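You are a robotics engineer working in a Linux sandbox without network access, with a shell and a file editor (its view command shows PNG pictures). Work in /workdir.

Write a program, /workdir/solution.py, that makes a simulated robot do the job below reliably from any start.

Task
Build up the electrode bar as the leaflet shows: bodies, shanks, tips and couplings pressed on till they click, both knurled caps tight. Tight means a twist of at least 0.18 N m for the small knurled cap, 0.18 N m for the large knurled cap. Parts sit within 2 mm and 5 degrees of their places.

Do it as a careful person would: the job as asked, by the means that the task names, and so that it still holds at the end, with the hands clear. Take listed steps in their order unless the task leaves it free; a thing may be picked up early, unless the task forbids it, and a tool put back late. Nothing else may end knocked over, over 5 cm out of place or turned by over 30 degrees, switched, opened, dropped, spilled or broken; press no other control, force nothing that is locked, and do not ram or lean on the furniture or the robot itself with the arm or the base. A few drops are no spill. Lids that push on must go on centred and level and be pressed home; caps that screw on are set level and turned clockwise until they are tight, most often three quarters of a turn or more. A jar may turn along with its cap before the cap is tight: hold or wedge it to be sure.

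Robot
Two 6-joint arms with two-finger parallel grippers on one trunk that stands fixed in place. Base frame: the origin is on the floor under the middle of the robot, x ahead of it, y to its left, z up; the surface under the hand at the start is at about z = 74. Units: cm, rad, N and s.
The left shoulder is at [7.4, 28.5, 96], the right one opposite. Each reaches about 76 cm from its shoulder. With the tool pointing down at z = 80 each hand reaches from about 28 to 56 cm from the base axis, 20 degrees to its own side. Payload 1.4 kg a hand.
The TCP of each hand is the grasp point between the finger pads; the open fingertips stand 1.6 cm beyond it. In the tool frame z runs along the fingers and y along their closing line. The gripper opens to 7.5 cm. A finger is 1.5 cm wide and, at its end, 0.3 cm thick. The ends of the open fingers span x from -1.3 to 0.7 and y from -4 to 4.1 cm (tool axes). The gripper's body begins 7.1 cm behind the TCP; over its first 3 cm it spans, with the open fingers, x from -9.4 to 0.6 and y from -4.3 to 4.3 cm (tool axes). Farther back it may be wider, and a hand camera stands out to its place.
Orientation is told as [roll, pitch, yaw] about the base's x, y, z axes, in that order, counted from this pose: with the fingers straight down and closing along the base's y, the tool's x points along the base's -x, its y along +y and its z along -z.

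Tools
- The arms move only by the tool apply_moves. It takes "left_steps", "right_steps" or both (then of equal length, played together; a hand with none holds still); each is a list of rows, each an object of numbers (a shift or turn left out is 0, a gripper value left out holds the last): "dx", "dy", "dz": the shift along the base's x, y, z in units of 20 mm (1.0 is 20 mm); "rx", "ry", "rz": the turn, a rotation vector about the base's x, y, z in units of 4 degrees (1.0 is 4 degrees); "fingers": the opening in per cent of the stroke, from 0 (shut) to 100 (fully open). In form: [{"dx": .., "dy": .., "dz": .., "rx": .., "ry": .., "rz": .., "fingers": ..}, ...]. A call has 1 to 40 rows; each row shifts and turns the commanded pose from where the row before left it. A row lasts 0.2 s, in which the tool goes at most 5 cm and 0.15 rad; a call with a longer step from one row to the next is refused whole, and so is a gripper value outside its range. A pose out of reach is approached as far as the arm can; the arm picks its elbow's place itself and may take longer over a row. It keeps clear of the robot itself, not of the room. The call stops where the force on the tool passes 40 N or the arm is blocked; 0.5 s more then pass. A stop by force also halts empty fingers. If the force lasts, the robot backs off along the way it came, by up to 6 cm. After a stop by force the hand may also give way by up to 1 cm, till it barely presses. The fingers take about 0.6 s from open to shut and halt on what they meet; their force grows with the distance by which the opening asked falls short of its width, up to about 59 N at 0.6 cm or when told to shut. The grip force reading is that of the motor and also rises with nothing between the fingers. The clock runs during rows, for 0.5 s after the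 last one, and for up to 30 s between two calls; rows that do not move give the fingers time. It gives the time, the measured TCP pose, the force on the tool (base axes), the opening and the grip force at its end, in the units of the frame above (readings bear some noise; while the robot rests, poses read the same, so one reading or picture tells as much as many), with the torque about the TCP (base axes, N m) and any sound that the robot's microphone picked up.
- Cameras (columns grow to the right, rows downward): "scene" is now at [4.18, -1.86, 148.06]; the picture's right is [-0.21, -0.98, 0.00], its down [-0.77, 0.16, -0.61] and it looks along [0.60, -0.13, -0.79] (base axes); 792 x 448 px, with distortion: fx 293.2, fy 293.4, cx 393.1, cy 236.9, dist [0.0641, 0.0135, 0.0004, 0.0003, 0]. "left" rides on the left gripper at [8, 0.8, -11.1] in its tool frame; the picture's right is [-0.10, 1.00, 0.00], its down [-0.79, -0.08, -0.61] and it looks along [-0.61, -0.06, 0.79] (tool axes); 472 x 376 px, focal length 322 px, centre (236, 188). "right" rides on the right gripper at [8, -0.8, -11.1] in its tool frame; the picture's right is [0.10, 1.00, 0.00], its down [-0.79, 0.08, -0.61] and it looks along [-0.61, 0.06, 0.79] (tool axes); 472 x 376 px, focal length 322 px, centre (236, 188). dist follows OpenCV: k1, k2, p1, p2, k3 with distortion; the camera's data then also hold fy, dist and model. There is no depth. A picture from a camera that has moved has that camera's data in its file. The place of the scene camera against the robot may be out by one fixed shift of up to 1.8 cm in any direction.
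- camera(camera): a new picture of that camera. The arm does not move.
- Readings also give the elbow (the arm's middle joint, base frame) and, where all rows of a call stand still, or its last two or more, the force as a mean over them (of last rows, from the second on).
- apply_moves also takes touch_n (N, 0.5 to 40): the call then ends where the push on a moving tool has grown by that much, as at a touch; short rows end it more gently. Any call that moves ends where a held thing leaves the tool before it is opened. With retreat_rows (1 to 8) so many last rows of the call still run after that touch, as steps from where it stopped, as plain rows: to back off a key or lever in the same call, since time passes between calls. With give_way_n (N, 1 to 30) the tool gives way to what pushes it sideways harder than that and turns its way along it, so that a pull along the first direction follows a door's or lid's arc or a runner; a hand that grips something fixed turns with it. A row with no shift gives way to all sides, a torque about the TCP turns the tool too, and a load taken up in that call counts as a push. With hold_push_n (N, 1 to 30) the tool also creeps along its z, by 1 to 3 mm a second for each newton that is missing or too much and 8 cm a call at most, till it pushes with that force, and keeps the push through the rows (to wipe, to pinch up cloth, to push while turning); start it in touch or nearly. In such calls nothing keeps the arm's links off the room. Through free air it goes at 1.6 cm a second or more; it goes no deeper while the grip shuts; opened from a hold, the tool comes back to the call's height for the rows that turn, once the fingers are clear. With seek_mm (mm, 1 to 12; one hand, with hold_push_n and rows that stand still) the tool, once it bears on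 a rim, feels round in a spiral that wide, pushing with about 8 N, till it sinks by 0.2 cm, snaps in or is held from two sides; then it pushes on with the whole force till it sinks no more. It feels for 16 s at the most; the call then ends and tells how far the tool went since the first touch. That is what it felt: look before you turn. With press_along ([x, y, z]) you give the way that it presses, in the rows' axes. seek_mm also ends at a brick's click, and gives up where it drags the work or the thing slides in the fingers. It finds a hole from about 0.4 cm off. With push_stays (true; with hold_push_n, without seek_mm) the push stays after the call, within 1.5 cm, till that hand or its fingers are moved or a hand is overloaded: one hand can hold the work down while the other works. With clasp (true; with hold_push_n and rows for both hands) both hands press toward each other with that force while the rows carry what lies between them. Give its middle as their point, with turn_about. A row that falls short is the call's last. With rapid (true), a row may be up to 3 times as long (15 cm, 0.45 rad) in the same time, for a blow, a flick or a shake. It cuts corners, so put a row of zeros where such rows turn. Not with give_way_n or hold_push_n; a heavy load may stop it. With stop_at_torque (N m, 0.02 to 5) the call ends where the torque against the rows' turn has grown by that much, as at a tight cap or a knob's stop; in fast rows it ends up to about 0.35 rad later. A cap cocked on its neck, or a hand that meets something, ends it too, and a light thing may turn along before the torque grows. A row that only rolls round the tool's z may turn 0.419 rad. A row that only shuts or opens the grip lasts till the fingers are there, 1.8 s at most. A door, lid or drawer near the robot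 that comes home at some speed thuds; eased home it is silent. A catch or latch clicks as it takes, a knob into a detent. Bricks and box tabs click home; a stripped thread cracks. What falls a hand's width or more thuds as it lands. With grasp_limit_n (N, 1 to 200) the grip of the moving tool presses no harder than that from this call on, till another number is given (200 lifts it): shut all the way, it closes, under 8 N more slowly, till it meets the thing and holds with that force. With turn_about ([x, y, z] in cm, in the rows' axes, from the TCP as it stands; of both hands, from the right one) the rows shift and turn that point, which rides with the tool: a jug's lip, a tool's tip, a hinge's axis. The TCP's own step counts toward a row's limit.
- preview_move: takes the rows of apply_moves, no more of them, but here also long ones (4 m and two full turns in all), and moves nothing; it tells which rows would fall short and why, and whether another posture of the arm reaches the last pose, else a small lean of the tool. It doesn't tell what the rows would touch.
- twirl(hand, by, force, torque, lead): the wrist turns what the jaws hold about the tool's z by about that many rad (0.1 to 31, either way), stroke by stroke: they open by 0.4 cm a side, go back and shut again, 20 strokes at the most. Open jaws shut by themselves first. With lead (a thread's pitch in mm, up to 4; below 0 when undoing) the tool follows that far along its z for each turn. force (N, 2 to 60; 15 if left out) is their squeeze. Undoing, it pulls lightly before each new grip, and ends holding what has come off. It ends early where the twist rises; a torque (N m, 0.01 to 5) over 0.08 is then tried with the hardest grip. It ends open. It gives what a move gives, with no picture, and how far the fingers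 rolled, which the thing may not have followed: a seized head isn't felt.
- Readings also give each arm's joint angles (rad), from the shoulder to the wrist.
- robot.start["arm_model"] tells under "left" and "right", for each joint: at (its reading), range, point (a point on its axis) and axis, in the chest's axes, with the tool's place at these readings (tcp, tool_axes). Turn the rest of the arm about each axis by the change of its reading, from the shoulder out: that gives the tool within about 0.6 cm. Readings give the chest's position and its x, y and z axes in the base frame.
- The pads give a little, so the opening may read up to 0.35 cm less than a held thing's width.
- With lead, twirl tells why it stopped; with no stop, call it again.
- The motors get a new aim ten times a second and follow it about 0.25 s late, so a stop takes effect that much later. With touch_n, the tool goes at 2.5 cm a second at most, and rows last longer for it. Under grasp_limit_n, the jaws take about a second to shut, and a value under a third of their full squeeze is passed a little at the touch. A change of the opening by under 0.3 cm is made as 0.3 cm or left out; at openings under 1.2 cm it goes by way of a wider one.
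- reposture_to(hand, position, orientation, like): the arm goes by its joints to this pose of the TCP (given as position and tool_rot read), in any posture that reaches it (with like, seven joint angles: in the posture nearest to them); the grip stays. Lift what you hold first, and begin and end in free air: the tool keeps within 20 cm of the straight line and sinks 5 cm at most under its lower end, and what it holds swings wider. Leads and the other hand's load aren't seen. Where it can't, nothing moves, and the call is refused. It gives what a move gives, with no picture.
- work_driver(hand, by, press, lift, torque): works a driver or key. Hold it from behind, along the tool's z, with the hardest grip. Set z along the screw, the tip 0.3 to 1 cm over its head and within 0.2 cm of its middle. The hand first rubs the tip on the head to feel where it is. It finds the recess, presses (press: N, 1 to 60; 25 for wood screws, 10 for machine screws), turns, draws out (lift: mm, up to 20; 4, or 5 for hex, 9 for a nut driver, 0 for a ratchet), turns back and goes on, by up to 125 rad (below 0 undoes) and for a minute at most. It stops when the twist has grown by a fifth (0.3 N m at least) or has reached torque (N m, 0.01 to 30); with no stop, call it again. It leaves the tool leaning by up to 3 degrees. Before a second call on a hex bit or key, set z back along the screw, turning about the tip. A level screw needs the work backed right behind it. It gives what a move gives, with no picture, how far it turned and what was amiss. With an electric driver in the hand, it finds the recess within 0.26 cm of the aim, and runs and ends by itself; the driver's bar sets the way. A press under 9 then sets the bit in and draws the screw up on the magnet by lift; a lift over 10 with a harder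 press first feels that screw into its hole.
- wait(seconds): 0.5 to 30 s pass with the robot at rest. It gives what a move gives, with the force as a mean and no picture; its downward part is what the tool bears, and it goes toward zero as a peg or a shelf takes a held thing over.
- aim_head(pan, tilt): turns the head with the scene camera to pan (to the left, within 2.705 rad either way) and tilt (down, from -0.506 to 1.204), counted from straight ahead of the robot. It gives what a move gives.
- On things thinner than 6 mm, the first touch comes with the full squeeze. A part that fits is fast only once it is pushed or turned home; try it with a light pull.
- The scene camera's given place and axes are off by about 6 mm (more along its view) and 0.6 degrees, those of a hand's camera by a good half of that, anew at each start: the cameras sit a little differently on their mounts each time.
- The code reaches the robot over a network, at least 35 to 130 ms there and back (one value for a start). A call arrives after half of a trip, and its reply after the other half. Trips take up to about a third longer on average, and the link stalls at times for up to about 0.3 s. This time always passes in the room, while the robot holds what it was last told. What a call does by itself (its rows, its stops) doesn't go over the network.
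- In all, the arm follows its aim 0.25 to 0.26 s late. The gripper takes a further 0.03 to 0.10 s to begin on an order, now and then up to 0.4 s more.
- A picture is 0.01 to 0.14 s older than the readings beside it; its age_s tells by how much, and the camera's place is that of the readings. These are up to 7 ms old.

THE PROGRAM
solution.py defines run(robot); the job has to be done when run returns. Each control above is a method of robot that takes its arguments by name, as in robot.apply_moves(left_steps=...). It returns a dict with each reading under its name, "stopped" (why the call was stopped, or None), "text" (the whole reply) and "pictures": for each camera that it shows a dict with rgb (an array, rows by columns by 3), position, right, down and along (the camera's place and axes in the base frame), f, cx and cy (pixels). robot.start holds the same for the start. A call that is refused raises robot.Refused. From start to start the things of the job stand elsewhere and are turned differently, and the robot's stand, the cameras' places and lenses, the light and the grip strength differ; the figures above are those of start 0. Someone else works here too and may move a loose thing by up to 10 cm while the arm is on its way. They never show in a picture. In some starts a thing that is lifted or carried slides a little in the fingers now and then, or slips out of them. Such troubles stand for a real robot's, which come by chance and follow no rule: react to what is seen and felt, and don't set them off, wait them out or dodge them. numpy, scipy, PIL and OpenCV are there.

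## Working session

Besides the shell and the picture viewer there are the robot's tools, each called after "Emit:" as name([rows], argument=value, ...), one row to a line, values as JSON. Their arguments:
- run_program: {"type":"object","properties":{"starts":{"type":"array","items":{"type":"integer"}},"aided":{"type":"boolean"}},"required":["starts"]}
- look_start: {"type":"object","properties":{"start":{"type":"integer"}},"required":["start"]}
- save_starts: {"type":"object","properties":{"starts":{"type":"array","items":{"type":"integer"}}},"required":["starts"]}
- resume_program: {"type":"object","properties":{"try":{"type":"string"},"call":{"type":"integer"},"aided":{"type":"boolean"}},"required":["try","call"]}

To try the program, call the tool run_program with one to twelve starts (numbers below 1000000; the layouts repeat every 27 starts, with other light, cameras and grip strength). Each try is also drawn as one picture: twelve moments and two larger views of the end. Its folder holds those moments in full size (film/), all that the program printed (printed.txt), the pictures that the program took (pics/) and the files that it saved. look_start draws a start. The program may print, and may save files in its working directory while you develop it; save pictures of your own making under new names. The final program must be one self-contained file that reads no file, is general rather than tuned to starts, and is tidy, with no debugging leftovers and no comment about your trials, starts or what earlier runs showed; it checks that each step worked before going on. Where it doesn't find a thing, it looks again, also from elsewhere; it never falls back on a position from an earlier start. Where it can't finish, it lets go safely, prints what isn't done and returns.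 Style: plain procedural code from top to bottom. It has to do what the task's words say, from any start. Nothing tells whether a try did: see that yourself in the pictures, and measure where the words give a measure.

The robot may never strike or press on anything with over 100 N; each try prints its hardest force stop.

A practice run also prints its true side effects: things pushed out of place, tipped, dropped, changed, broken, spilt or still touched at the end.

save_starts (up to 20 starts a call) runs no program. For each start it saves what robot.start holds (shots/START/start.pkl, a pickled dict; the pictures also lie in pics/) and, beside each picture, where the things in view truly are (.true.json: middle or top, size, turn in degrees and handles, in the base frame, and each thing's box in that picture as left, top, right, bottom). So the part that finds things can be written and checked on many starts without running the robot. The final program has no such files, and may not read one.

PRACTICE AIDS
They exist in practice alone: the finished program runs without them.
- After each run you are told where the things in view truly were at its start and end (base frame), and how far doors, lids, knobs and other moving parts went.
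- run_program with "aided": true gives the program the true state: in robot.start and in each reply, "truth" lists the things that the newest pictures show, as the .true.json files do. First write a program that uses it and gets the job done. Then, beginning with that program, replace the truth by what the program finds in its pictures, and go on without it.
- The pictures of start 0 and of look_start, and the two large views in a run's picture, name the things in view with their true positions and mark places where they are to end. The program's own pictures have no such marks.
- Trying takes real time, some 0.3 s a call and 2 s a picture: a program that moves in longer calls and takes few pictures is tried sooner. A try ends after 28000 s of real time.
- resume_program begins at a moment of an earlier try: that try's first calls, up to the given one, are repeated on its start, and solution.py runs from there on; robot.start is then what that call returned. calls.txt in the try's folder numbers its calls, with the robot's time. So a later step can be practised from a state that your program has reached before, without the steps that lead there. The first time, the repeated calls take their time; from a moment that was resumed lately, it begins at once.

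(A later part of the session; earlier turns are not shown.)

```bash
cd /workdir && ls && wc -l src/*.py dev_x1.py dev_m.py lib.py build.sh && cat build.sh && head -40 runs/023_start1/out.txt | cut -c1-220
```

```text
__pycache__
barfit.py
build.sh
dev.py
dev_m.py
dev_survey.py
dev_x1.py
ed.py
harness.py
kfit.py
kin.py
lib.py
mont.py
pics
runs
shots
solution.py
src
start0
tmp
vis.py
  234 src/p1_base.py
  376 src/p2_cam.py
  324 src/p3_things.py
  191 src/p4_room.py
  157 src/p5_plan.py
  136 src/p6_look.py
  252 src/p7_act.py
   50 dev_x1.py
   23 dev_m.py
  112 lib.py
    5 build.sh
 1860 total
#!/bin/bash
# build.sh [devfile]: with a devfile, the dev harness is appended
cd /workdir
if [ -n "$1" ]; then cat src/p*.py | sed 's/^def run(robot)/def main(robot)/' > solution.py; [ "$1" != - ] && cat "$@" >> solution.py; cat harness.py >> solution.py; else cat src/p*.py > solution.py; fi
python3 -c "import ast;ast.parse(open('solution.py').read())" && wc -l solution.py
  turning right 10.0 2.0 1.3794503443744497 119.99999999999999
0 15 14.3 (2.20 1.10 4.60) (0.03 0.04 0.07) -0.05 [48.0, -7.8, 81.7]/0/143 80.3 body 170.0
0 30 29.2 (0.80 0.40 5.90) (0.15 -0.25 0.04) -0.05 [48.0, -7.8, 81.7]/0/128 80.3 body 170.0
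0 45 44.2 (-2.50 -0.60 2.70) (0.06 -0.09 0.04) -0.08 [48.0, -7.8, 81.7]/0/113 80.3 body 170.0
0 60 59.0 (-0.40 -0.80 5.00) (0.02 0.04 0.07) -0.08 [48.0, -7.8, 81.7]/0/98 80.3 body 170.0
0 75 74.1 (-0.10 -0.60 5.10) (-0.12 0.09 0.05) -0.11 [48.0, -7.8, 81.7]/0/83 80.3 body 170.0
0 90 88.9 (3.10 0.90 6.20) (-0.34 0.29 0.05) -0.10 [48.0, -7.8, 81.7]/0/68 80.3 body 170.0
0 105 104.2 (-0.50 0.40 5.30) (-0.23 0.22 0.06) -0.12 [48.0, -7.8, 81.7]/0/53 80.3 body 170.0
0 120 119.3 (-1.10 -1.60 5.50) (-0.23 0.18 0.05) -0.12 [48.0, -7.8, 81.7]/0/38 80.3 body 170.0
1 15 13.8 (2.80 0.50 4.90) (0.12 0.06 0.11) -0.26 [48.0, -7.8, 81.7]/0/23 80.3 body 170.0
1 30 27.6 (2.20 0.30 4.60) (0.13 0.13 0.23) -0.28 [48.0, -7.8, 81.7]/0/10 80.3 body 170.0
1 32 29.3 (1.20 -1.30 4.70) (0.07 0.00 0.30) -0.27 [48.0, -7.8, 81.7]/0/8 80.3 body 170.0
1 34 31.2 (2.60 0.00 4.40) (0.15 0.18 0.36) -0.26 [48.0, -7.8, 81.7]/0/6 80.3 body 170.0
1 36 33.0 (1.60 -0.20 3.90) (0.16 0.00 0.39) -0.30 [48.0, -7.8, 81.7]/0/4 80.3 body 170.0
1 38 34.6 (-1.40 -0.80 4.00) (0.18 -0.06 0.42) -0.29 [48.0, -7.8, 81.7]/0/3 80.3 body 170.0
1 40 36.6 (-2.00 -0.70 2.80) (0.01 0.00 0.47) -0.30 [48.0, -7.8, 81.7]/0/1 80.3 body 170.0
1 42 38.4 (-2.40 -2.80 2.50) (0.32 -0.08 0.46) -0.26 [48.0, -7.8, 81.7]/0/-1 80.3 body 170.0
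1 44 39.8 (-1.00 -2.10 4.30) (0.05 0.01 0.56) -0.28 [48.0, -7.8, 81.7]/0/-2 80.3 body 170.0
1 46 41.7 (-0.30 -2.40 4.30) (0.08 -0.08 0.56) -0.28 [48.0, -7.8, 81.7]/0/-4 80.3 body 170.0
1 48 43.4 (-0.20 -0.80 4.10) (0.15 -0.04 0.53) -0.28 [48.0, -7.8, 81.7]/0/-5 80.3 body 170.0
1 50 45.6 (-1.40 -2.80 3.00) (0.16 0.00 0.60) -0.28 [48.0, -7.8, 81.7]/0/-6 80.3 body 170.0
1 52 47.7 (1.80 -1.00 4.20) (0.15 -0.06 0.53) -0.28 [48.0, -7.8, 81.7]/0/-7 80.3 body 170.0
1 54 49.8 (2.40 -0.10 4.90) (0.16 -0.13 0.52) -0.29 [48.0, -7.8, 81.7]/0/-8 80.3 body 170.0
1 56 52.0 (3.00 -0.50 4.50) (0.06 0.02 0.50) -0.29 [48.0, -7.8, 81.7]/0/-8 80.3 body 170.0
1 58 53.9 (0.70 0.10 5.20) (0.11 -0.11 0.55) -0.31 [48.0, -7.8, 81.7]/0/-9 80.3 body 170.0
1 60 56.0 (2.20 0.00 4.00) (0.18 -0.08 0.53) -0.31 [48.0, -7.8, 81.7]/0/-10 80.3 body 170.0
1 62 58.4 (-0.90 -1.90 3.10) (0.18 -0.15 0.43) -0.32 [48.0, -7.8, 81.7]/0/-10 80.3 body 170.0
1 64 60.6 (2.50 1.00 5.20) (0.07 -0.07 0.40) -0.34 [48.0, -7.8, 81.7]/0/-11 80.3 body 170.0
1 66 63.0 (-1.10 -0.50 4.40) (0.06 -0.22 0.38) -0.35 [48.0, -7.8, 81.7]/0/-11 80.3 body 170.0
1 68 65.1 (0.80 -0.10 3.80) (-0.08 -0.08 0.34) -0.36 [48.0, -7.8, 81.7]/0/-11 80.3 body 170.0
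1 70 67.9 (-1.70 -1.20 3.40) (-0.01 -0.10 0.30) -0.37 [48.0, -7.8, 81.7]/0/-11 80.3 body 170.0
1 72 69.7 (-2.40 -0.50 3.40) (0.03 -0.11 0.27) -0.35 [48.0, -7.8, 81.7]/0/-11 80.3 body 170.0
1 74 72.1 (0.90 0.70 3.30) (0.01 -0.16 0.17) -0.36 [48.0, -7.8, 81.7]/0/-11 80.3 body 170.0
1 76 74.1 (0.20 -0.50 3.70) (0.00 -0.13 0.31) -0.33 [48.0, -7.8, 81.7]/0/-11 80.3 body 170.0
1 78 74.9 (-0.20 -0.70 3.40) (0.01 -0.10 0.34) -0.33 [48.0, -7.8, 81.7]/0/-11 80.3 body 170.0
1 80 76.4 (-1.80 -1.10 3.00) (-0.02 -0.14 0.46) -0.35 [48.0, -7.8, 81.7]/0/-11 80.3 body 170.0
1 82 78.3 (0.40 0.40 4.90) (-0.26 0.14 0.54) -0.34 [48.0, -7.8, 81.7]/0/-12 80.3 body 170.0
1 84 79.8 (-1.00 -2.70 3.20) (0.12 -0.09 0.55) -0.36 [48.0, -7.8, 81.7]/0/-12 80.3 body 170.0
1 86 81.9 (-0.80 -2.00 3.70) (0.00 -0.14 0.60) -0.36 [48.0, -7.8, 81.7]/0/-13 80.3 body 170.0
1 88 83.9 (0.20 -0.30 3.10) (-0.03 -0.08 0.59) -0.36 [48.0, -7.8, 81.7]/0/-13 80.3 body 170.0
```

```bash
cd /workdir && cat src/p1_base.py
```

```text
"""Builds up the electrode bar: bodies, bushes, pins, caps, tubes, shanks, tips and couplings.

Lengths are in cm and angles in rad. A pose is a pair (position, rotation matrix) in the base frame.
"""
import cv2
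import numpy as np
from scipy.spatial import ConvexHull
from scipy.spatial.transform import Rotation

# ---------------------------------------------------------------------------------------------- the robot

SIDE = {'left': 1.0, 'right': -1.0}
OTHER = {'left': 'right', 'right': 'left'}
UP = np.array([0.0, 0.0, 1.0])
TOOL_DOWN = np.diag([-1.0, 1.0, -1.0])
JOINT_LOW = np.array([-2.583, -1.535, 0.035, -1.535, 0.035, -2.059])
JOINT_HIGH = np.array([3.019, 2.059, 3.054, 1.535, 3.106, 2.059])
JOINT_PLAY = np.radians([0.13, 0.0, 0.0, 0.0, 0.06, 0.04])
JOINT_LAG = np.radians([0.14, 0.42, 0.25, 0.15, 0.28, 0.22])
JOINT_STIFFNESS = np.array([80.0, 80.0, 80.0, 10.0, 10.0, 10.0])
UPPER_ARM, FOREARM, WRIST, FOREARM_BEND = 26.4, 25.22, 7.38, 0.2402
WRIST_TO_TCP = np.array([4.35, 0.0, 16.67])
STROKE = 7.5
TABLE = 74.0

WORLD = {}      # the robot, the bar, the furniture and the parts, as they are known now
ARM = {}        # for each hand: readings, command, calibration and what it holds


class Trouble(Exception):
    """A step didn't work; the caller may try it again."""


def unit(v):
    return v / np.maximum(np.linalg.norm(v, axis=-1, keepdims=True), 1e-9)


def turn(v):
    return Rotation.from_rotvec(v).as_matrix()


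def turn_vector(m):
    return Rotation.from_matrix(m).as_rotvec()


def about(axis, angle):
    """Rotation matrices about a coordinate axis, for one angle or an array of them."""
    angle = np.asarray(angle, float)
    i, j = (axis + 1) % 3, (axis + 2) % 3
    m = np.zeros(angle.shape + (3, 3))
    m[..., axis, axis] = 1
    m[..., i, i] = m[..., j, j] = np.cos(angle)
    m[..., j, i] = np.sin(angle)
    m[..., i, j] = -np.sin(angle)
    return m


def nearest_rotation(m):
    u, _, v = np.linalg.svd(m)
    return u @ v


def axis_frame(axis):
    """A rotation whose z is the given axis."""
    x = unit(np.cross(UP if abs(axis[2]) < 0.9 else [0, 1.0, 0], axis))
    return np.array([x, np.cross(axis, x), axis]).T


def angle_between(a, b):
    return np.arccos(np.clip(np.dot(a, b), -1, 1))


def tool_rotation(yaw, lean=0.0, roll=0.0):
    """Fingers down, turned by yaw, leaning away from the camera's side, then sideways."""
    return about(2, yaw) @ about(1, -np.asarray(lean)) @ about(0, roll) @ TOOL_DOWN


def chain(hand, q):
    """The tool's pose, and a point and the axis of each joint."""
    s = SIDE[hand]
    plane = about(2, -s * q[0])
    base = np.array([6, 30 * s, 96.0])
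    shoulder = base + 2 * plane[:, 0]
    elbow = shoulder + UPPER_ARM * (plane @ about(1, q[1]))[:, 2]
    wrist = elbow + FOREARM * (plane @ about(1, q[1] + q[2] - FOREARM_BEND))[:, 2]
    link = plane @ about(1, q[1] + q[2] + q[3])
    centre = wrist + WRIST * link[:, 2]
    rot = link @ about(0, -s * (q[4] - np.pi / 2)) @ about(2, -s * q[5])
    points = np.array([base, shoulder, elbow, wrist, centre, centre])
    axes = np.array([-s * UP, plane[:, 1], plane[:, 1], plane[:, 1], -s * link[:, 0], -s * rot[:, 2]])
    return centre + rot @ WRIST_TO_TCP, rot, points, axes


def forward(hand, q):
    return chain(hand, q)[:2]


def inverse(hand, pos, rot):
    """Joint angles for one pose or an array of poses. Out of reach, the elbow is straight."""
    s = SIDE[hand]
    d = pos - rot @ WRIST_TO_TCP - [6, 30 * s, 96.0]
    swing = np.arctan2(d[..., 1], d[..., 0])
    m = about(2, -swing) @ rot
    pitch = np.arctan2(m[..., 0, 2], m[..., 2, 2]) % (2 * np.pi)
    side = -np.arcsin(np.clip(m[..., 1, 2], -1, 1))
    m = about(0, -side) @ about(1, -pitch) @ m
    roll = np.arctan2(m[..., 1, 0], m[..., 0, 0])
    x = np.hypot(d[..., 0], d[..., 1]) - 2 - WRIST * np.sin(pitch)
    z = d[..., 2] - WRIST * np.cos(pitch)
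    span = np.hypot(x, z)
    bend = np.arccos(np.clip((span ** 2 - UPPER_ARM ** 2 - FOREARM ** 2) / (2 * UPPER_ARM * FOREARM), -1, 1))
    lift = np.arctan2(x, z) - np.arctan2(FOREARM * np.sin(bend), UPPER_ARM + FOREARM * np.cos(bend))
    elbow = bend + FOREARM_BEND
    return np.stack(np.broadcast_arrays(-s * swing, lift, elbow, pitch - lift - elbow, np.pi / 2 - s * side, -s * roll), -1)


def true_chain(hand, q):
    """The chain as it truly stands at these readings."""
    pos, rot, points, axes = chain(hand, q + ARM[hand]['offset'])
    return pos + ARM[hand]['shift'], rot, points + ARM[hand]['shift'], axes


def readings_for(hand, pos, rot):
    """The joint readings at which the tool is truly at this pose."""
    return inverse(hand, pos - ARM[hand]['shift'], rot) - ARM[hand]['offset']


def ease(hand, pos, rot):
    """How well the arm reaches a pose: below 0 not at all, from 1 on with room to spare."""
    q = readings_for(hand, pos, rot)
    room = np.minimum(q - JOINT_LOW, JOINT_HIGH - q)
    room[..., 4] -= 0.25
    room[..., 2] = np.minimum(q[..., 2] - FOREARM_BEND - 0.2, 2.85 - q[..., 2]) / 2
    return (room.min(-1) - 0.05) / 0.2


# ---------------------------------------------------------------------------------------------- moving

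def note(reply):
    """Keeps the readings of a reply, and counts the fits that click home or pop loose."""
    heard = str(reply.get('heard'))
    WORLD['clicks'] += heard.count('snap') - heard.count('pop')
    for hand, arm in ARM.items():
        if hand + '_position' not in reply:
            continue
        rot = Rotation.from_euler('xyz', reply[hand + '_tool_rot']).as_matrix() @ TOOL_DOWN
        arm['read'] = (np.array(reply[hand + '_position'], float), rot)
        q = inverse(hand, *arm['read'])
        arm['slack'] = np.clip(arm['slack'] - (q - arm.get('q', q)), -JOINT_PLAY, JOINT_PLAY)
        arm['q'] = q
        arm['gap'] = reply[hand + '_finger_gap']
        arm['force'] = np.array(reply[hand + '_force'], float)
    return reply


def pose(hand):
    """Where the tool truly is."""
    arm = ARM[hand]
    return true_chain(hand, arm['q'] + arm['slack'])[:2]


def command_for(hand, q):
    """The command under which the soft joints come to these readings, with the weight that the hand bears."""
    pos, rot, points, axes = true_chain(hand, q)
    levers = np.cross(axes, pos + rot @ ARM[hand]['bearing'] - points)[:, 2] / 100
    return forward(hand, q + levers * ARM[hand]['weight'] / JOINT_STIFFNESS)


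def straight(start, end, step):
    """The poses along a straight line."""
    spin = turn_vector(end[1] @ start[1].T)
    count = int(max(np.linalg.norm(end[0] - start[0]) / step, np.linalg.norm(spin) / 0.145)) + 1
    return [(start[0] + t * (end[0] - start[0]), turn(t * spin) @ start[1]) for t in np.arange(1, count + 1) / count]


def jointwise(hand, q0, q1):
    """The commands along an even movement of the joints."""
    fine = [forward(hand, q0 + t * (q1 - q0)) for t in np.linspace(0, 1, 9)]
    longest = max(max(np.linalg.norm(a[0] - b[0]) / 4.2, np.linalg.norm(turn_vector(a[1] @ b[1].T)) / 0.135)
                  for a, b in zip(fine, fine[1:]))
    count = int(8 * longest) + 1
    return [command_for(hand, q0 + t * (q1 - q0)) for t in np.arange(1, count + 1) / count]


def play(hand, path, gap=None, **options):
    """Leads a hand's command along a path. After a stop the command is where the hand is."""
    arm, rows = ARM[hand], []
    for station in path:
        for pos, rot in straight(arm['command'], station, 4.8):
            step = np.r_[(pos - arm['command'][0]) / 2, np.degrees(turn_vector(rot @ arm['command'][1].T)) / 4]
            rows.append(dict(zip(('dx', 'dy', 'dz', 'rx', 'ry', 'rz'), step.tolist())))
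            if gap is not None:
                rows[-1]['fingers'] = float(np.clip(100 * gap / STROKE, 0, 100))
            arm['command'] = (pos, rot)
    for first in range(0, len(rows), 40):
        reply = note(WORLD['robot'].apply_moves(**{hand + '_steps': rows[first:first + 40]}, **options))
        if reply['stopped'] or 'out of reach' in reply['text']:
            arm['command'] = arm['read']
            break
    return reply


def must(reply):
    if reply['stopped']:
        raise Trouble(reply['stopped'])


def follow(hand, poses, gap=None, pause=0, **options):
    """Leads the tool through poses nearby, pushing each joint by as much as its friction makes it lag."""
    arm = ARM[hand]
    angles = np.array([readings_for(hand, *station) for station in poses])
    way = angles[-1] - arm['q'] - arm['slack']
    extra = arm['trim'] + (JOINT_LAG + JOINT_PLAY) * np.clip(2 * way / JOINT_LAG, -1, 1)
    path = [command_for(hand, q + extra) for q in angles]
    return play(hand, path + path[-1:] * pause, gap, **options)


def move(hand, pos, rot, gap=None, step=2.0, pause=0, **options):
    return follow(hand, straight(pose(hand), (pos, rot), step), gap, pause, **options)


def reach(hand, pos, rot, tolerance, point=np.zeros(3), step=2.0):
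    """Moves to a pose nearby, and corrects till a point of the tool is there. Its height matters least."""
    arm = ARM[hand]
    for _ in range(5):
        must(move(hand, pos, rot, step=step, pause=1))
        now = pose(hand)
        if np.linalg.norm((now[0] - pos + (now[1] - rot) @ point) * [1, 1, 0.4]) < tolerance:
            break
        arm['trim'] = np.clip(arm['trim'] + 0.5 * (readings_for(hand, pos, rot) - arm['q'] - arm['slack']), -0.02, 0.02)


def stay(hand, rows=2, gap=None, **options):
    return play(hand, [ARM[hand]['command']] * rows, gap, **options)
```

```bash
cd /workdir && cat src/p7_act.py
```

```text
# ---------------------------------------------------------------------------------------------- handling

def raised(station, height):
    return station[0] + height * UP, station[1]


def holder_of(thing):
    return next((hand for hand, arm in ARM.items() if arm['held'] == thing['name']), None)


def track(thing):
    """Sets a held part's pose from its hand's."""
    thing['pos'], thing['rot'] = compose(pose(holder_of(thing)), *thing['grasp'])
    return thing


def tool_for(thing, grasp, near):
    """The tool pose that holds the part by this grasp, turned round its axis as little as can be from a given one."""
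    axis = (near[1] @ grasp[1])[:, 2]
    tilt = np.cross(axis, thing['rot'][:, 2])
    rot = turn(unit(tilt) * angle_between(axis, thing['rot'][:, 2])) @ near[1]
    return thing['pos'] - rot @ grasp[0], rot


def between_fingers(tool, thing):
    """The part's pose in the tool frame, once the fingers have centred it."""
    pos, rot = relative(tool, thing['pos'], thing['rot'])
    return pos * [1, 0, 1], about(1, np.arctan2(rot[0, 2], rot[2, 2]))


def measure_held(thing, view):
    """Finds how a part sits in the fingers, from the picture of the hand that holds it."""
    tool = view['tools'][view['name']]
    track(thing)
    mask = clutter(view, thing)[0]
    if thing['colour'] != 'dark':
        mask &= ~arm_mask(view, 4) | grown(mask & ~arm_mask(view, 4), 6)
    both = np.kron(np.eye(2), tool[1])
    prior = both @ spread(0.25, 0.08, 0.25, 0.01, 0.05, 0.01) @ both.T
    guesses = [thing, refine(thing, view, prior, (0.4, 0.25, 0.15), mask)]
    found = max((sharpen(guess, view, prior, thing, 0 * mask) for guess in guesses), key=lambda guess: guess['fit'])
    print('  held %.2f' % found['fit'], fmt(change_of(thing, found)[:3] @ tool[1]), '%.1fdeg' % np.degrees(change_of(thing, found)[3:] @ tool[1][:, 1]), off_truth(found), snap(view, found))  #D
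    if found['fit'] > 0.5:
        thing['grasp'] = relative(tool, found['pos'], found['rot'])


def take(thing, hold):
    """Shuts a hand on a part, after a last look at it from between the fingers."""
    hand, arm = hold['hand'], ARM[hold['hand']]
    park(OTHER[hand])
    map_bench()
    travel(hand, *backed(*hold['tool'], BACK_OFF), hold['gap'])
    reach(hand, *backed(*hold['tool'], BACK_OFF), 0.3)
    view = photograph(hand)
    if thing['state'] == 'loose':
        found = refine(thing, view, resting_prior(thing, 0.2))
        fit = found['fit']  #D
        if found['fit'] < 0.5:
            print('  take failed', fit, snap(view, found))  #D
            thing['examined'] = False
            raise Trouble(f"the {thing['name']} isn't between the fingers")
        found = sharpen(found, view, resting_prior(thing, 0.2), thing, arm_mask(view))
        print('  take %.2f %.2f' % (fit, found['fit']), fmt(change_of(thing, found)[:3]), off_truth(found), snap(view, found))  #D
    else:
        found = dict(thing, **dict(zip(('pos', 'rot'), compose(local_bar(view), *relative(WORLD['bar'], thing['pos'], thing['rot'])))))
    tool = tool_for(found, hold['grasp']['pose'], hold['tool'])
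    reach(hand, *backed(*tool, 1.5), 0.2, step=1.0)
    reach(hand, *tool, 0.15, step=0.8)
    grasp = between_fingers(pose(hand), found)
    must(stay(hand, 1, 0.0))
    width = 2 * grip_drum(thing)[2]
    show(hand, 'shut %.2f' % width, tool)  #D
    if abs(arm['gap'] - width) > 0.3:
        back_away(hand, hold['gap'])
        thing['examined'] = False
        raise Trouble(f"the fingers didn't close on the {thing['name']}")
    thing['grasp'] = grasp
    arm.update(held=thing['name'], bearing=grasp[0] + grasp[1] @ thing['middle'])


def back_away(hand, gap, push=0.0):
    """Eases off to a light push, opens the fingers and draws them back."""
    arm = ARM[hand]
    arm.update(held=None, weight=-push, trim=np.zeros(6))
    eased = command_for(hand, arm['q'])
    play(hand, straight(arm['command'], eased, 1.0) + [eased])
    stay(hand, 1, gap)
    arm['weight'] = 0.0
    move(hand, *backed(*pose(hand), BACK_OFF), step=1.0)


def pick(thing, hold):
    hand = hold['hand']
    take(thing, hold)
    height = thing['sunk'] + 2
    thing.update(state='held', sunk=0.0)
    ARM[hand]['weight'] = weight_of(thing)
    must(move(hand, *raised(pose(hand), height), step=0.8, pause=2))
    measure_held(thing, photograph(hand))


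def set_down(thing, hold, place):
    """Puts a held part on the bench, to be taken anew."""
    hand = hold['hand']
    travel(hand, *raised(hold['tool'], 2))
    reach(hand, *raised(hold['tool'], 2), 0.3)
    measure_held(thing, photograph(hand))
    tool = tool_for(place, thing['grasp'], hold['tool'])
    reach(hand, *raised(tool, 0.7), 0.2, step=0.8)
    must(move(hand, *raised(tool, -0.5), step=0.3, pause=1))
    show(hand, 'down', tool)  #D
    middle = middle_of(track(thing))
    thing.update(placed(thing, np.r_[middle[:2], middle_of(place)[2]], place['rot']), state='loose', examined=False)
    back_away(hand, hold['gap'])


def local_bar(view):
    """The bar's pose as a hand's picture shows it. Near this posture it cancels what the arm's model misses."""
    mask = arm_mask(view, 4)
    for thing in THINGS.values():
        if thing['state'] != 'lost' and thing['name'] != 'leaflet':
            mask |= grown(paint(np.zeros_like(mask), view, pieces_of(track(thing) if holder_of(thing) else thing)), 4)
    camera = sight_bar(view, mask)
    if camera is None:
        print('  no sighting')  #D
        return WORLD['bar']
    calibrate()
    place_view(view)
    return compose((view['pos'], view['rot']), *inverted(camera['pos'], camera['rot']))


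SEARCH = [(0, 0)] + [(r * np.cos(a), r * np.sin(a)) for r, count in ((0.2, 6), (0.38, 10))
                     for a in np.arange(count) * 2 * np.pi / count]


def insert(thing, hold):
    """Lowers a held part into or onto its place. Where it meets a rim, it is tried a little to each side."""
    hand = hold['hand']
    entries = STEPS[thing['name']][2]
    travel(hand, *raised(hold['tool'], entries[0] + 1.3))
    reach(hand, *raised(hold['tool'], entries[0] + 1.3), 0.3)
    view = photograph(hand)
    seat = seat_of(thing['name'], local_bar(view))
    print('  seat', fmt(seat['pos'] - seat_of(thing['name'])['pos']), fmt(np.degrees(seat['rot'][:2, 2])))  #D
    measure_held(thing, view)
    tool = tool_for(seat, thing['grasp'], hold['tool'])
    for entry in entries:
        for x, y in SEARCH:
            aim = (tool[0] + [x, y, 0], tool[1])
            reach(hand, *raised(aim, entry + 0.6), 0.08, thing['grasp'][0], 0.8)
            before = track(thing)['pos'] - seat['pos']  #D
            must(move(hand, *raised(aim, max(entry - 1.4, -0.4)), step=0.25, pause=1))
            height = track(thing)['pos'][2] - seat['pos'][2]
            print('  peck', entry, fmt([x, y]), 'from', fmt(before), 'to', fmt(thing['pos'] - seat['pos']), 'F', fmt(ARM[hand]['force']))  #D
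            if height < entry - 0.55:
                tool = aim
                break
        else:
            raise Trouble(f"the {thing['name']} doesn't go in")
    must(move(hand, *raised(tool, -0.5), step=0.4, pause=1))
    print('  in', fmt(track(thing)['pos'] - seat['pos']), 'F', fmt(ARM[hand]['force']))  #D
    thing.update(seat_of(thing['name']), state='set')
    if STEPS[thing['name']][3] != 'press' or lever(*pose(hand)) > 8:
        back_away(hand, hold['gap'])
        photograph(hand)  #D
        print('  left', off_truth(thing))  #D


def press(thing):
    """Pushes a part straight down, harder and harder and twisting it a little, till it clicks."""
    clicks = 1 + sum(THINGS[name]['state'] == 'mounted' and step[3] == 'press' for name, step in STEPS.items())
    if not holder_of(thing):
        take(thing, pressing_hold(thing))
    hand = holder_of(thing)
    arm = ARM[hand]
    pos, rot = pose(hand)
    axis = pos + rot @ arm['bearing']
    r0 = arm['read'][0]; print('  lever %.1f reach %.1f' % (lever(pos, rot), np.linalg.norm(pos[:2] - [6, 30 * SIDE[hand]])))  #D
    for force in (10, 15, 19, 23, 27, 30, 33, 36):
        arm['weight'] = -force
        twists = about(2, np.array([0, 0, 1, 1, 0, -1, -1, 0, 0]) * (0.05 if force > 20 else 0))
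        path = [command_for(hand, readings_for(hand, axis + twist @ (pos - axis), twist @ rot)) for twist in twists[:9 if force > 20 else 4]]
        reply = play(hand, straight(arm['command'], path[0], 0.7) + path)
        print('  press', force, fmt(arm['force']), fmt(reply[hand + '_moment']), 'moved', fmt(arm['read'][0] - r0), [t['centre'][2] for t in true_of(thing['name'])])  #D
        if WORLD['clicks'] >= clicks or reply['stopped'] or np.linalg.norm(arm['force']) > 35:
            break
    arm['q'] = readings_for(hand, pos, rot)
    back_away(hand, 2 * grip_drum(thing)[2] + 1.2, 2.0)
    photograph(hand)  #D
    print('  left', off_truth(thing))  #D
    if WORLD['clicks'] < clicks:
        raise Trouble(f"the {thing['name']} didn't click")


def advance(thing):
    """Does the next thing that a part needs."""
    if thing['state'] == 'lost':
        find_again(thing)
    elif thing['state'] == 'set':
        {'press': press, 'screw': screw, None: lambda thing: None}[STEPS[thing['name']][3]](thing)
        thing['state'] = 'mounted'
    elif thing['state'] == 'loose' and not thing.get('examined'):
        examine(thing)
        thing['examined'] = True
    else:
        leg = plan(thing, seat_of(thing['name']), holder_of(thing))
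        print('  plan', described(leg))  #D
        if np.isinf(leg['cost']):
            raise Trouble(f"there is no way to bring the {thing['name']} to its place")
        if thing['state'] == 'loose':
            pick(thing, leg['pick'])
        elif leg['place'] is None:
            insert(thing, leg['drop'])
        else:
            set_down(thing, leg['drop'], leg['place'])


def recover(thing):
    """After a step that failed: finds out whether a held part is still there, and gets the hand clear."""
    hand = holder_of(thing)
    if hand and ARM[hand]['gap'] < 2 * grip_drum(thing)[2] - 0.35:
        track(thing).update(state='lost')
        ARM[hand].update(held=None, weight=0.0)
    elif hand and thing['state'] == 'held':
        move(hand, *raised(pose(hand), 2), step=0.8, pause=2)
        measure_held(thing, photograph(hand))
    elif hand:
        back_away(hand, ARM[hand]['gap'] + 1.2)


def mount(thing):
    """Sees a part through to its place. Gives up after some failed steps."""
    troubles = 0
    for _ in range(40):
        try:
            if thing['state'] == 'set': save(thing['name'] + ' set')  #D
            advance(thing)
        except Trouble as trouble:
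            print('  TROUBLE', trouble, WORLD['robot'].n)  #D
            troubles += 1
            recover(thing)
        if thing['state'] == 'mounted' or troubles > 3:
            break
    return thing['state'] == 'mounted'


def screw(thing):
    hold, stroke = turning_hold(thing)
    print('  turning', hold['hand'], np.degrees(hold['grasp']['slant']), hold['grasp']['level'], hold['cost'], np.degrees(stroke))
    raise NotImplementedError
```

```bash
cd /workdir && cat src/p3_things.py
```

```text
# ---------------------------------------------------------------------------------------------- things

def turned_shape(colour, *pieces):
    """A turned part. Each piece is a convex run of (height, radius) from the end that goes in first."""
    angles = np.arange(20) * np.pi / 10
    ring = np.stack([np.cos(angles), np.sin(angles), 0 * angles], -1) * 1.008
    radius = max(r for piece in pieces for _, r in piece)
    length = max(z for piece in pieces for z, _ in piece)
    lying = [(about(2, yaw) @ about(1, np.pi / 2), radius) for yaw in np.radians(np.arange(0, 360, 15))]
    return dict(colour=colour, radius=radius, length=length, middle=np.array([0, 0, length / 2]), extent=length,
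                pieces=[np.vstack([ring * r + z * UP for z, r in piece]) for piece in pieces],
                drums=np.array([(piece[0][0], piece[-1][0], max(r for _, r in piece)) for piece in pieces]),
                rests=[(np.eye(3), length / 2)] + lying)


def block_shape(colour, size, tilt, yaws):
    half = np.array(size) / 2
    corners = box_corners(-half, half)
    height = -(corners @ about(1, tilt).T)[:, 2].min()
    return dict(colour=colour, half=half, middle=np.zeros(3), extent=max(size), pieces=[corners],
                rests=[(about(2, yaw) @ about(1, tilt), height) for yaw in np.radians(yaws)])


def drum(low, high, radius):
    return [(low, radius - 0.05), (low + 0.05, radius), (high - 0.05, radius), (high, radius - 0.05)]


def body(r):
    return turned_shape('copper', drum(0, 1.6, 0.78), drum(1.6, 3.58, r), drum(3.58, 4.36, r - 0.35))


def pin(r):
    return turned_shape('dark', drum(0, 1.6, r), [(1.6, r + 0.35), (1.82, r + 0.35)], [(1.82, r), (3.5, r), (4.17, 0.35 * r)])


def cap(r):
    return turned_shape('copper', [(0, r), (2.55, r), (2.8, r - 0.2)])


def shank(length):
    return turned_shape('copper', drum(0, 1.6, 0.78), drum(1.6, length - 1.05, 1.07), drum(length - 1.05, length, 0.7))


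def coupling(colour):
    return turned_shape(colour, drum(0, 1.4, 0.5), drum(1.4, 3.48, 0.98), drum(3.48, 4.74, 0.55))


TIP = turned_shape('copper', [(0, 0.97), (1.6, 0.97), (1.85, 0.9), (2.14, 0.57), (2.28, 0.2)])
SHAPES = {'leaflet': block_shape('white', (0.3, 42.4, 30), 0.52, np.arange(-30, 31, 3)),
          'white holder': block_shape('white', (11.2, 12, 2.6), 0, np.arange(0, 180, 6)),
          'black holder': block_shape('dark', (10.4, 17, 2.8), 0, np.arange(0, 180, 6)),
          'small body': body(1.28), 'large body': body(1.67),
          'small bush': turned_shape('yellow', drum(0, 2.8, 0.68)), 'large bush': turned_shape('yellow', drum(0, 2.8, 0.88)),
          'small pin': pin(0.28), 'large pin': pin(0.47), 'small cap': cap(1.27), 'large cap': cap(1.67),
          'long tube': turned_shape('white', drum(0, 7.8, 0.35)), 'short tube': turned_shape('white', drum(0, 5.8, 0.35)),
          'long shank': shank(7.56), 'short shank': shank(5.56), 'first tip': TIP, 'second tip': TIP,
          'blue coupling': coupling('blue'), 'red coupling': coupling('red')}
FURNITURE = ('leaflet', 'white holder', 'black holder')
TUBE_FOOT, HOLDER_TOP = 0.6, 2.8

# The leaflet's order. For each part: its hole, the height of its foot on the bar, how far above
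# that it meets what it goes into or over, and how it is fastened.
STEPS = {'small body': ('SMALL', 2.6, (1.6,), 'press'), 'large body': ('LARGE', 2.6, (1.6,), 'press'),
         'small bush': ('SMALL', 5.2, (1.8,), None), 'large bush': ('LARGE', 5.2, (1.8,), None),
         'small pin': ('SMALL', 6.4, (1.6,), None), 'large pin': ('LARGE', 6.4, (1.6,), None),
         'small cap': ('SMALL', 6.7, (3.9,), 'screw'), 'large cap': ('LARGE', 6.7, (3.9,), 'screw'),
         'long tube': ('LONG', 1.6, (2.6,), None), 'short tube': ('SHORT', 1.6, (2.6,), None),
         'long shank': ('LONG', 2.6, (6.8, 1.6), 'press'), 'short shank': ('SHORT', 2.6, (4.8, 1.6), 'press'),
         'first tip': ('LONG', 9.15, (1.05,), 'press'), 'second tip': ('SHORT', 7.15, (1.05,), 'press'),
         'blue coupling': ('IN', 2.82, (1.38,), 'press'), 'red coupling': ('OUT', 2.82, (1.38,), 'press')}

THINGS = {}     # for each thing: its shape, its pose and its state ('lost', 'loose', 'held' or 'mounted')


def middle_of(thing):
    return thing['pos'] + thing['rot'] @ thing['middle']


def placed(thing, middle, rot, sunk=0.0):
    """A copy of the thing at another pose. So much of its lower end is sunk out of sight."""
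    return dict(thing, pos=middle - rot @ thing['middle'], rot=rot, sunk=sunk)


def pieces_of(thing):
    floor = [-np.inf, -np.inf, thing['sunk'] or -np.inf]
    return [thing['pos'] + np.maximum(piece, floor) @ thing['rot'].T for piece in thing['pieces']]


def weight_of(thing):
    low, high, radius = thing['drums'].T
    return np.pi * radius ** 2 @ (high - low) * (0.065 if thing['colour'] == 'copper' else 0.02)


def seat_of(name, bar=None):
    """A copy of the part at its place on the bar."""
    hole, height, entries, _ = STEPS[name]
    pos, rot = compose(bar or WORLD['bar'], np.array([0, HOLES[hole][0], height]), np.eye(3))
    return dict(THINGS[name], pos=pos, rot=rot, sunk=entries[-1] * ('cap' not in name and 'tip' not in name), entries=entries)


def bar_pieces():
    pos, rot = WORLD['bar']
    return [pos + box_corners((*-half, 0), (*half, top)) @ rot.T for half, top in ((BAR_HALF, BAR_TOP), (PLATE_HALF, PLATE_TOP))]


def evidence(view, colour):
    """For each pixel, from -1 to 1: has it this colour? Colours are judged against the bench's."""
    if 'colours' not in view:
        log = np.log(view['image'] + 10)
        tones = np.stack([log[..., 0] - log[..., 1], log[..., 2] - log[..., 1], log[..., 1]], -1)
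        grey = np.median(tones[arm_mask(view) > 0], axis=0)
        bench = (tones[..., 0] < grey[0] - 0.14) & (np.abs(tones[..., 1] - grey[1]) < 0.16) & (tones[..., 2] > 4.1)
        u, v, light = np.moveaxis(tones - (np.median(tones[bench], axis=0) if bench.sum() > 2000 else [-0.24, 0, 4.85]), -1, 0)
        size, hue = np.hypot(u, v), np.degrees(np.arctan2(v, u))

        def tint(low, high, least):
            return np.minimum(np.minimum(hue - low, high - hue) / 5, (size - least) / 0.12)

        neutral = (0.2 - np.hypot(np.maximum(u - 0.25, 0), v)) / 0.08
        brass = np.minimum(tint(-75, -25, 0.33), 0.4)
        white = np.minimum(neutral, np.minimum((u - 0.12) / 0.06, (light + 0.2) / 0.25))
        view['colours'] = dict(
            copper=np.maximum(tint(-54, -14, 0.36), np.minimum(white, np.minimum((light - 0.4) / 0.1, 0.4))),
            yellow=tint(-90, -54, 0.36), red=np.maximum(tint(-18, 12, 0.6), brass), blue=np.maximum(tint(70, 140, 0.22), brass),
            dark=np.minimum(neutral, np.minimum((2.5 * u - light - 0.65) / 0.2, (-0.12 - light) / 0.12)), white=white,
            bench=np.minimum((0.14 - u) / 0.05, (0.14 - np.abs(v)) / 0.05))
    return np.clip(view['colours'][colour], -1, 1).astype(np.float32)


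def clutter(view, thing):
    """The pixels where the thing can't be told from what else is known, and those where it may be hidden."""
    alike, other = arm_mask(view), np.zeros(view['image'].shape[:2], np.uint8)
    bar, plate = bar_pieces()
    paint(alike if thing['colour'] == 'copper' else other, view, [bar])
    if thing['colour'] == 'dark':
        alike |= paint(np.zeros_like(other), view, [plate]) & ~other
    for known in THINGS.values():
        if known['name'] != thing['name'] and known['state'] != 'lost':
            same = known['colour'] == thing['colour'] or known['name'] == 'leaflet' or (thing['colour'], known['name']) == ('dark', 'white holder')
            if same or 'tube' not in thing['name'] or known['name'] != 'black holder':
                paint(alike if same else other, view, pieces_of(known))
    return grown(alike, 2), grown(other, 1)


def outline(view, thing):
    """Points along the thing's outline in a picture, their pixels and their outward normals."""
    hulls = []
    for piece in pieces_of(thing):
        corners = piece[cv2.convexHull(project(view, piece).astype(np.float32), returnPoints=False).ravel()]
        pixels = project(view, corners)
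        sides = np.roll(pixels, -1, 0) - pixels
        hulls.append((corners, pixels, unit(sides[:, ::-1] * [1, -1]), np.r_[0, np.cumsum(np.linalg.norm(sides, axis=1))]))
    spacing = max(2.0, sum(hull[3][-1] for hull in hulls) / 200)
    found = []
    for corners, _, normals, run in hulls:
        where = np.interp(np.arange(spacing / 2, run[-1], spacing), run, np.arange(len(run)))
        side = where.astype(int)
        points = corners[side] + (where % 1)[:, None] * (np.roll(corners, -1, 0) - corners)[side]
        pixels = project(view, points)
        beyond = pixels + 1.2 * normals[side]
        free = np.all([((beyond[:, None] - hull[1]) * hull[2]).sum(2).max(1) > 0 for hull in hulls], axis=0)
        found.append((points[free], pixels[free], normals[side][free]))
    return [np.concatenate(column) for column in zip(*found)]


def refine(thing, view, prior, reaches=(0.6, 0.4, 0.25, 0.15, 0.15), mask=None):
    """Moves a copy of the thing till its outline fits. It gets the share of edges that agree, and that was in view."""
    thing, start = dict(thing, fit=0.0, seen=0.0), thing
    if not in_picture(view, middle_of(thing), thing['extent'] / 2):
        return thing
    image = 20 * evidence(view, thing['colour'])[..., None]
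    mask = np.bitwise_or(*clutter(view, thing)) if mask is None else mask
    grain = max(0.08, thing['extent'] / 60)
    for reach in reaches:
        middle = middle_of(thing)
        points, pixels, normals = outline(view, thing)
        seen = unmasked(mask, pixels)
        if seen.sum() < 8:
            return dict(start, fit=0.0, seen=0.0)
        scale = max(1.0, grain * view['f'] / np.linalg.norm(middle - view['pos']))
        shifts, strengths = find_edges(image, pixels[seen], normals[seen], round(scale * reach / 0.08), -np.ones((seen.sum(), 1)))
        slopes = edge_slopes(view, points[seen], normals[seen], middle)
        step, information, fit = robust_step(slopes / scale, shifts / scale, strengths, reach / 0.08, prior, change_of(start, thing))
        thing = dict(changed(thing, step), fit=fit, seen=seen.mean(), information=information)
    return thing


def sharpen(thing, view, prior, start, mask):
    """Fits a thing that is nearly right to the picture's plain edges, which are finer than those of its colour."""
    for reach in (4, 3, 2, 2):
        points, pixels, normals = outline(view, thing)
        seen = unmasked(mask, pixels)
        if seen.sum() < 8:
            return dict(thing, fit=0.0, seen=0.0)
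        shifts, strengths = find_edges(view['image'], pixels[seen], normals[seen], reach, np.zeros((seen.sum(), 3)))
        slopes = edge_slopes(view, points[seen], normals[seen], middle_of(thing))
        step, _, fit = robust_step(slopes, shifts, strengths, reach, prior, change_of(start, thing))
        thing = dict(changed(thing, step), fit=fit, seen=seen.mean())
    return thing


def change_of(thing, moved):
    return np.r_[middle_of(moved) - middle_of(thing), turn_vector(moved['rot'] @ thing['rot'].T)]


def changed(thing, step):
    return placed(thing, middle_of(thing) + step[:3], turn(step[3:]) @ thing['rot'], thing['sunk'])


def in_picture(view, point, radius=0.0):
    depth = (point - view['pos']) @ view['rot'][:, 2]
    return depth > 5 and (np.abs(project(view, point) - view['centre']) < view['centre'] + radius * view['f'] / depth).all()


def resting_prior(thing, height):
    """How freely a thing at rest may differ from its guessed pose, given how well its height is known."""
    tilt = 0.005 if thing['rot'][2, 2] > 0.8 and not thing['sunk'] else height / 4
    return spread(2, 2, height, tilt, tilt, 0.3)


def weighed(view, thing):
    """The evidence for the thing, without what else is known."""
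    alike, other = clutter(view, thing)
    image = evidence(view, thing['colour'])
    return np.where(other > 0, np.maximum(image, 0), image) * (alike == 0)


def seeds(view, image, thing, height):
    """The places on the bench where patches of the picture could be the thing."""
    patches = cv2.morphologyEx((image > 0.45).astype(np.uint8), cv2.MORPH_CLOSE, np.ones((3, 3), np.uint8))
    count, labels, stats, _ = cv2.connectedComponentsWithStats(patches)
    depth = cv2.blur(patches.astype(np.float32), (2 * int(thing['extent']) + 3,) * 2)
    for label in np.flatnonzero(stats[:, 4] > 12)[1:]:
        rows, columns = np.nonzero(labels == label)
        weights = depth[rows, columns] ** 4
        place = at_height(view, np.array([columns @ weights, rows @ weights]) / weights.sum(), height)
        area = stats[label, 4] * (np.linalg.norm(place - view['pos']) / view['f']) ** 2
        if 0.03 < area / thing['extent'] ** 2 < 8 and 20 < place[0] < 95 and -80 < place[1] < 60:
            yield place


def best_rest(thing, seed, views, images):
    """The thing in that resting pose near a seed in which it covers most evidence. That area is its merit."""
    cell = max(0.2, thing['extent'] / 30)
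    shift, half = 14, int(0.65 * thing['extent'] / cell) + 6
    grid = np.stack(np.meshgrid(*[np.arange(-half - shift, half + shift + 1) * cell] * 2, [0.0]), -1)[:, :, 0] + seed
    maps = []
    for view, image in zip(views, images):
        if in_picture(view, seed):
            pixels = project(view, grid)
            maps.append((view, sample(image, pixels) * unmasked(np.zeros(image.shape), pixels)))
    maps = sorted(maps, key=lambda pair: -np.abs(pair[1][half:-half, half:-half]).sum())[:3]
    rests = [(rot, TABLE + height, 0.0) for rot, height in thing['rests']]
    if 'tube' in thing['name']:
        rests[0] = (np.eye(3), rests[0][1] + TUBE_FOOT, HOLDER_TOP - TUBE_FOOT)
    best = dict(thing, merit=0.0)
    for rot, height, sunk in rests if maps else ():
        guess, score = placed(thing, np.r_[seed[:2], height], rot, sunk), 0
        for view, flat in maps:
            stencil, down = np.zeros((8 * half + 4,) * 2, np.uint8), view['pos'][2] - seed[2]
            for piece in pieces_of(guess):
                cast = view['pos'] + (piece - view['pos']) * down / np.maximum(view['pos'][2] - piece[:, 2:], 1) - seed
                cv2.fillConvexPoly(stencil, cv2.convexHull(np.rint(32 * (cast[:, :2] / cell + half) + 12).astype(np.int32)), 255, shift=3)
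            stencil = cv2.resize(stencil, None, fx=0.25, fy=0.25, interpolation=cv2.INTER_AREA).astype(np.float32) / 255
            cover = cv2.matchTemplate(flat, stencil, cv2.TM_CCORR)
            score = score + (0.9 * cv2.dilate(cover, np.ones((3, 3))) + 0.1 * cover) * cell ** 2 * down / np.linalg.norm(view['pos'] - seed) / len(maps)
        row, column = np.unravel_index(np.argmax(score), score.shape)
        if score[row, column] > best['merit']:
            best = dict(guess, merit=score[row, column], pos=guess['pos'] + cell * np.array([column - shift, row - shift, 0]))
    return dict(best, fit=None)


def fuse(thing, views, height):
    """Fits a thing at rest in each picture, and weighs the results."""
    matrix, vector, fits = resting_prior(thing, height), np.zeros(6), [(0.0, 1e-3)]
    for view in views:
        found = refine(thing, view, resting_prior(thing, min(height, 0.15)))
        fits.append((found['fit'], found['seen']))
        if found['fit'] > 0.45 and found['seen'] > 0.3:
            ray = np.r_[middle_of(found) - view['pos'], 0, 0, 0]
            noise = np.diag([(0.006 * np.linalg.norm(ray)) ** 2] * 3 + [0.01 ** 2] * 3) + np.outer(ray, ray) * 0.06 ** 2
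            weight = np.linalg.inv(np.linalg.inv(found['information'] + spread(9, 9, 9, 2, 2, 2)) + noise)
            matrix, vector = matrix + weight, vector + weight @ change_of(thing, found)
    fit, seen = np.transpose(fits)
    return dict(changed(thing, np.linalg.solve(matrix, vector)), fit=fit @ seen ** 2 / (seen @ seen), seen=seen.max())


def settle(thing, views):
    """Refines a thing that was just found. It may lie on the bar's plate, and either way round."""
    bar_pos, bar_rot = WORLD['bar']
    ends = (thing['pos'] + np.outer(np.linspace(0, 2, 5), thing['rot'] @ thing['middle']) - bar_pos) @ bar_rot
    height = 0.5 if 'drums' in thing and (np.abs(ends[:, :2]) < PLATE_HALF + 0.8).all(1).any() else 0.05
    found = dict(fuse(thing, views, height), lead=1.0)
    if len(thing['pieces']) > 1 and abs(thing['rot'][2, 2]) < 0.5:
        back = fuse(placed(found, middle_of(found), found['rot'] @ about(0, np.pi)), views, height)
        found = dict(back if back['fit'] > found['fit'] else found, lead=abs(back['fit'] - found['fit']))
    return found


def search(names, views):
    """Looks for lost things in these pictures, the plainest first."""
    for colour in dict.fromkeys(THINGS[name]['colour'] for name in names):
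        guesses = {}
        while lost := [THINGS[name] for name in names if THINGS[name]['state'] == 'lost' and THINGS[name]['colour'] == colour]:
            images = [weighed(view, lost[0]) for view in views]
            height = TABLE + lost[0]['rests'][0][1] + (1.7 if 'tube' in lost[0]['name'] else 0)
            for place in [place for view, image in zip(views, images) for place in seeds(view, image, lost[0], height)]:
                for thing in lost:
                    if all(np.linalg.norm(place - key[1:]) > 1.8 for key in guesses if key[0] == thing['name']):
                        guesses[(thing['name'], *place)] = best_rest(thing, place, views, images)
            while guesses:
                key = max(guesses, key=lambda key: guesses[key]['merit'])
                found = guesses[key]
                if found['merit'] <= 0.2 or found['fit'] is not None:
                    break
                found = settle(found, views)
                guesses[key] = dict(found, merit=found['merit'] * found['fit'] ** 2 * (found['fit'] > 0.5 and found['seen'] > 0.4))
            if not guesses or found['merit'] <= 0.2:
                break
            THINGS[found['name']].update(found, state='loose', examined=False)
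            guesses = {key: guess for key, guess in guesses.items() if key[0] != found['name']
                       and np.linalg.norm(middle_of(guess) - middle_of(found)) > (guess['extent'] + found['extent']) / 2 + 1}
```

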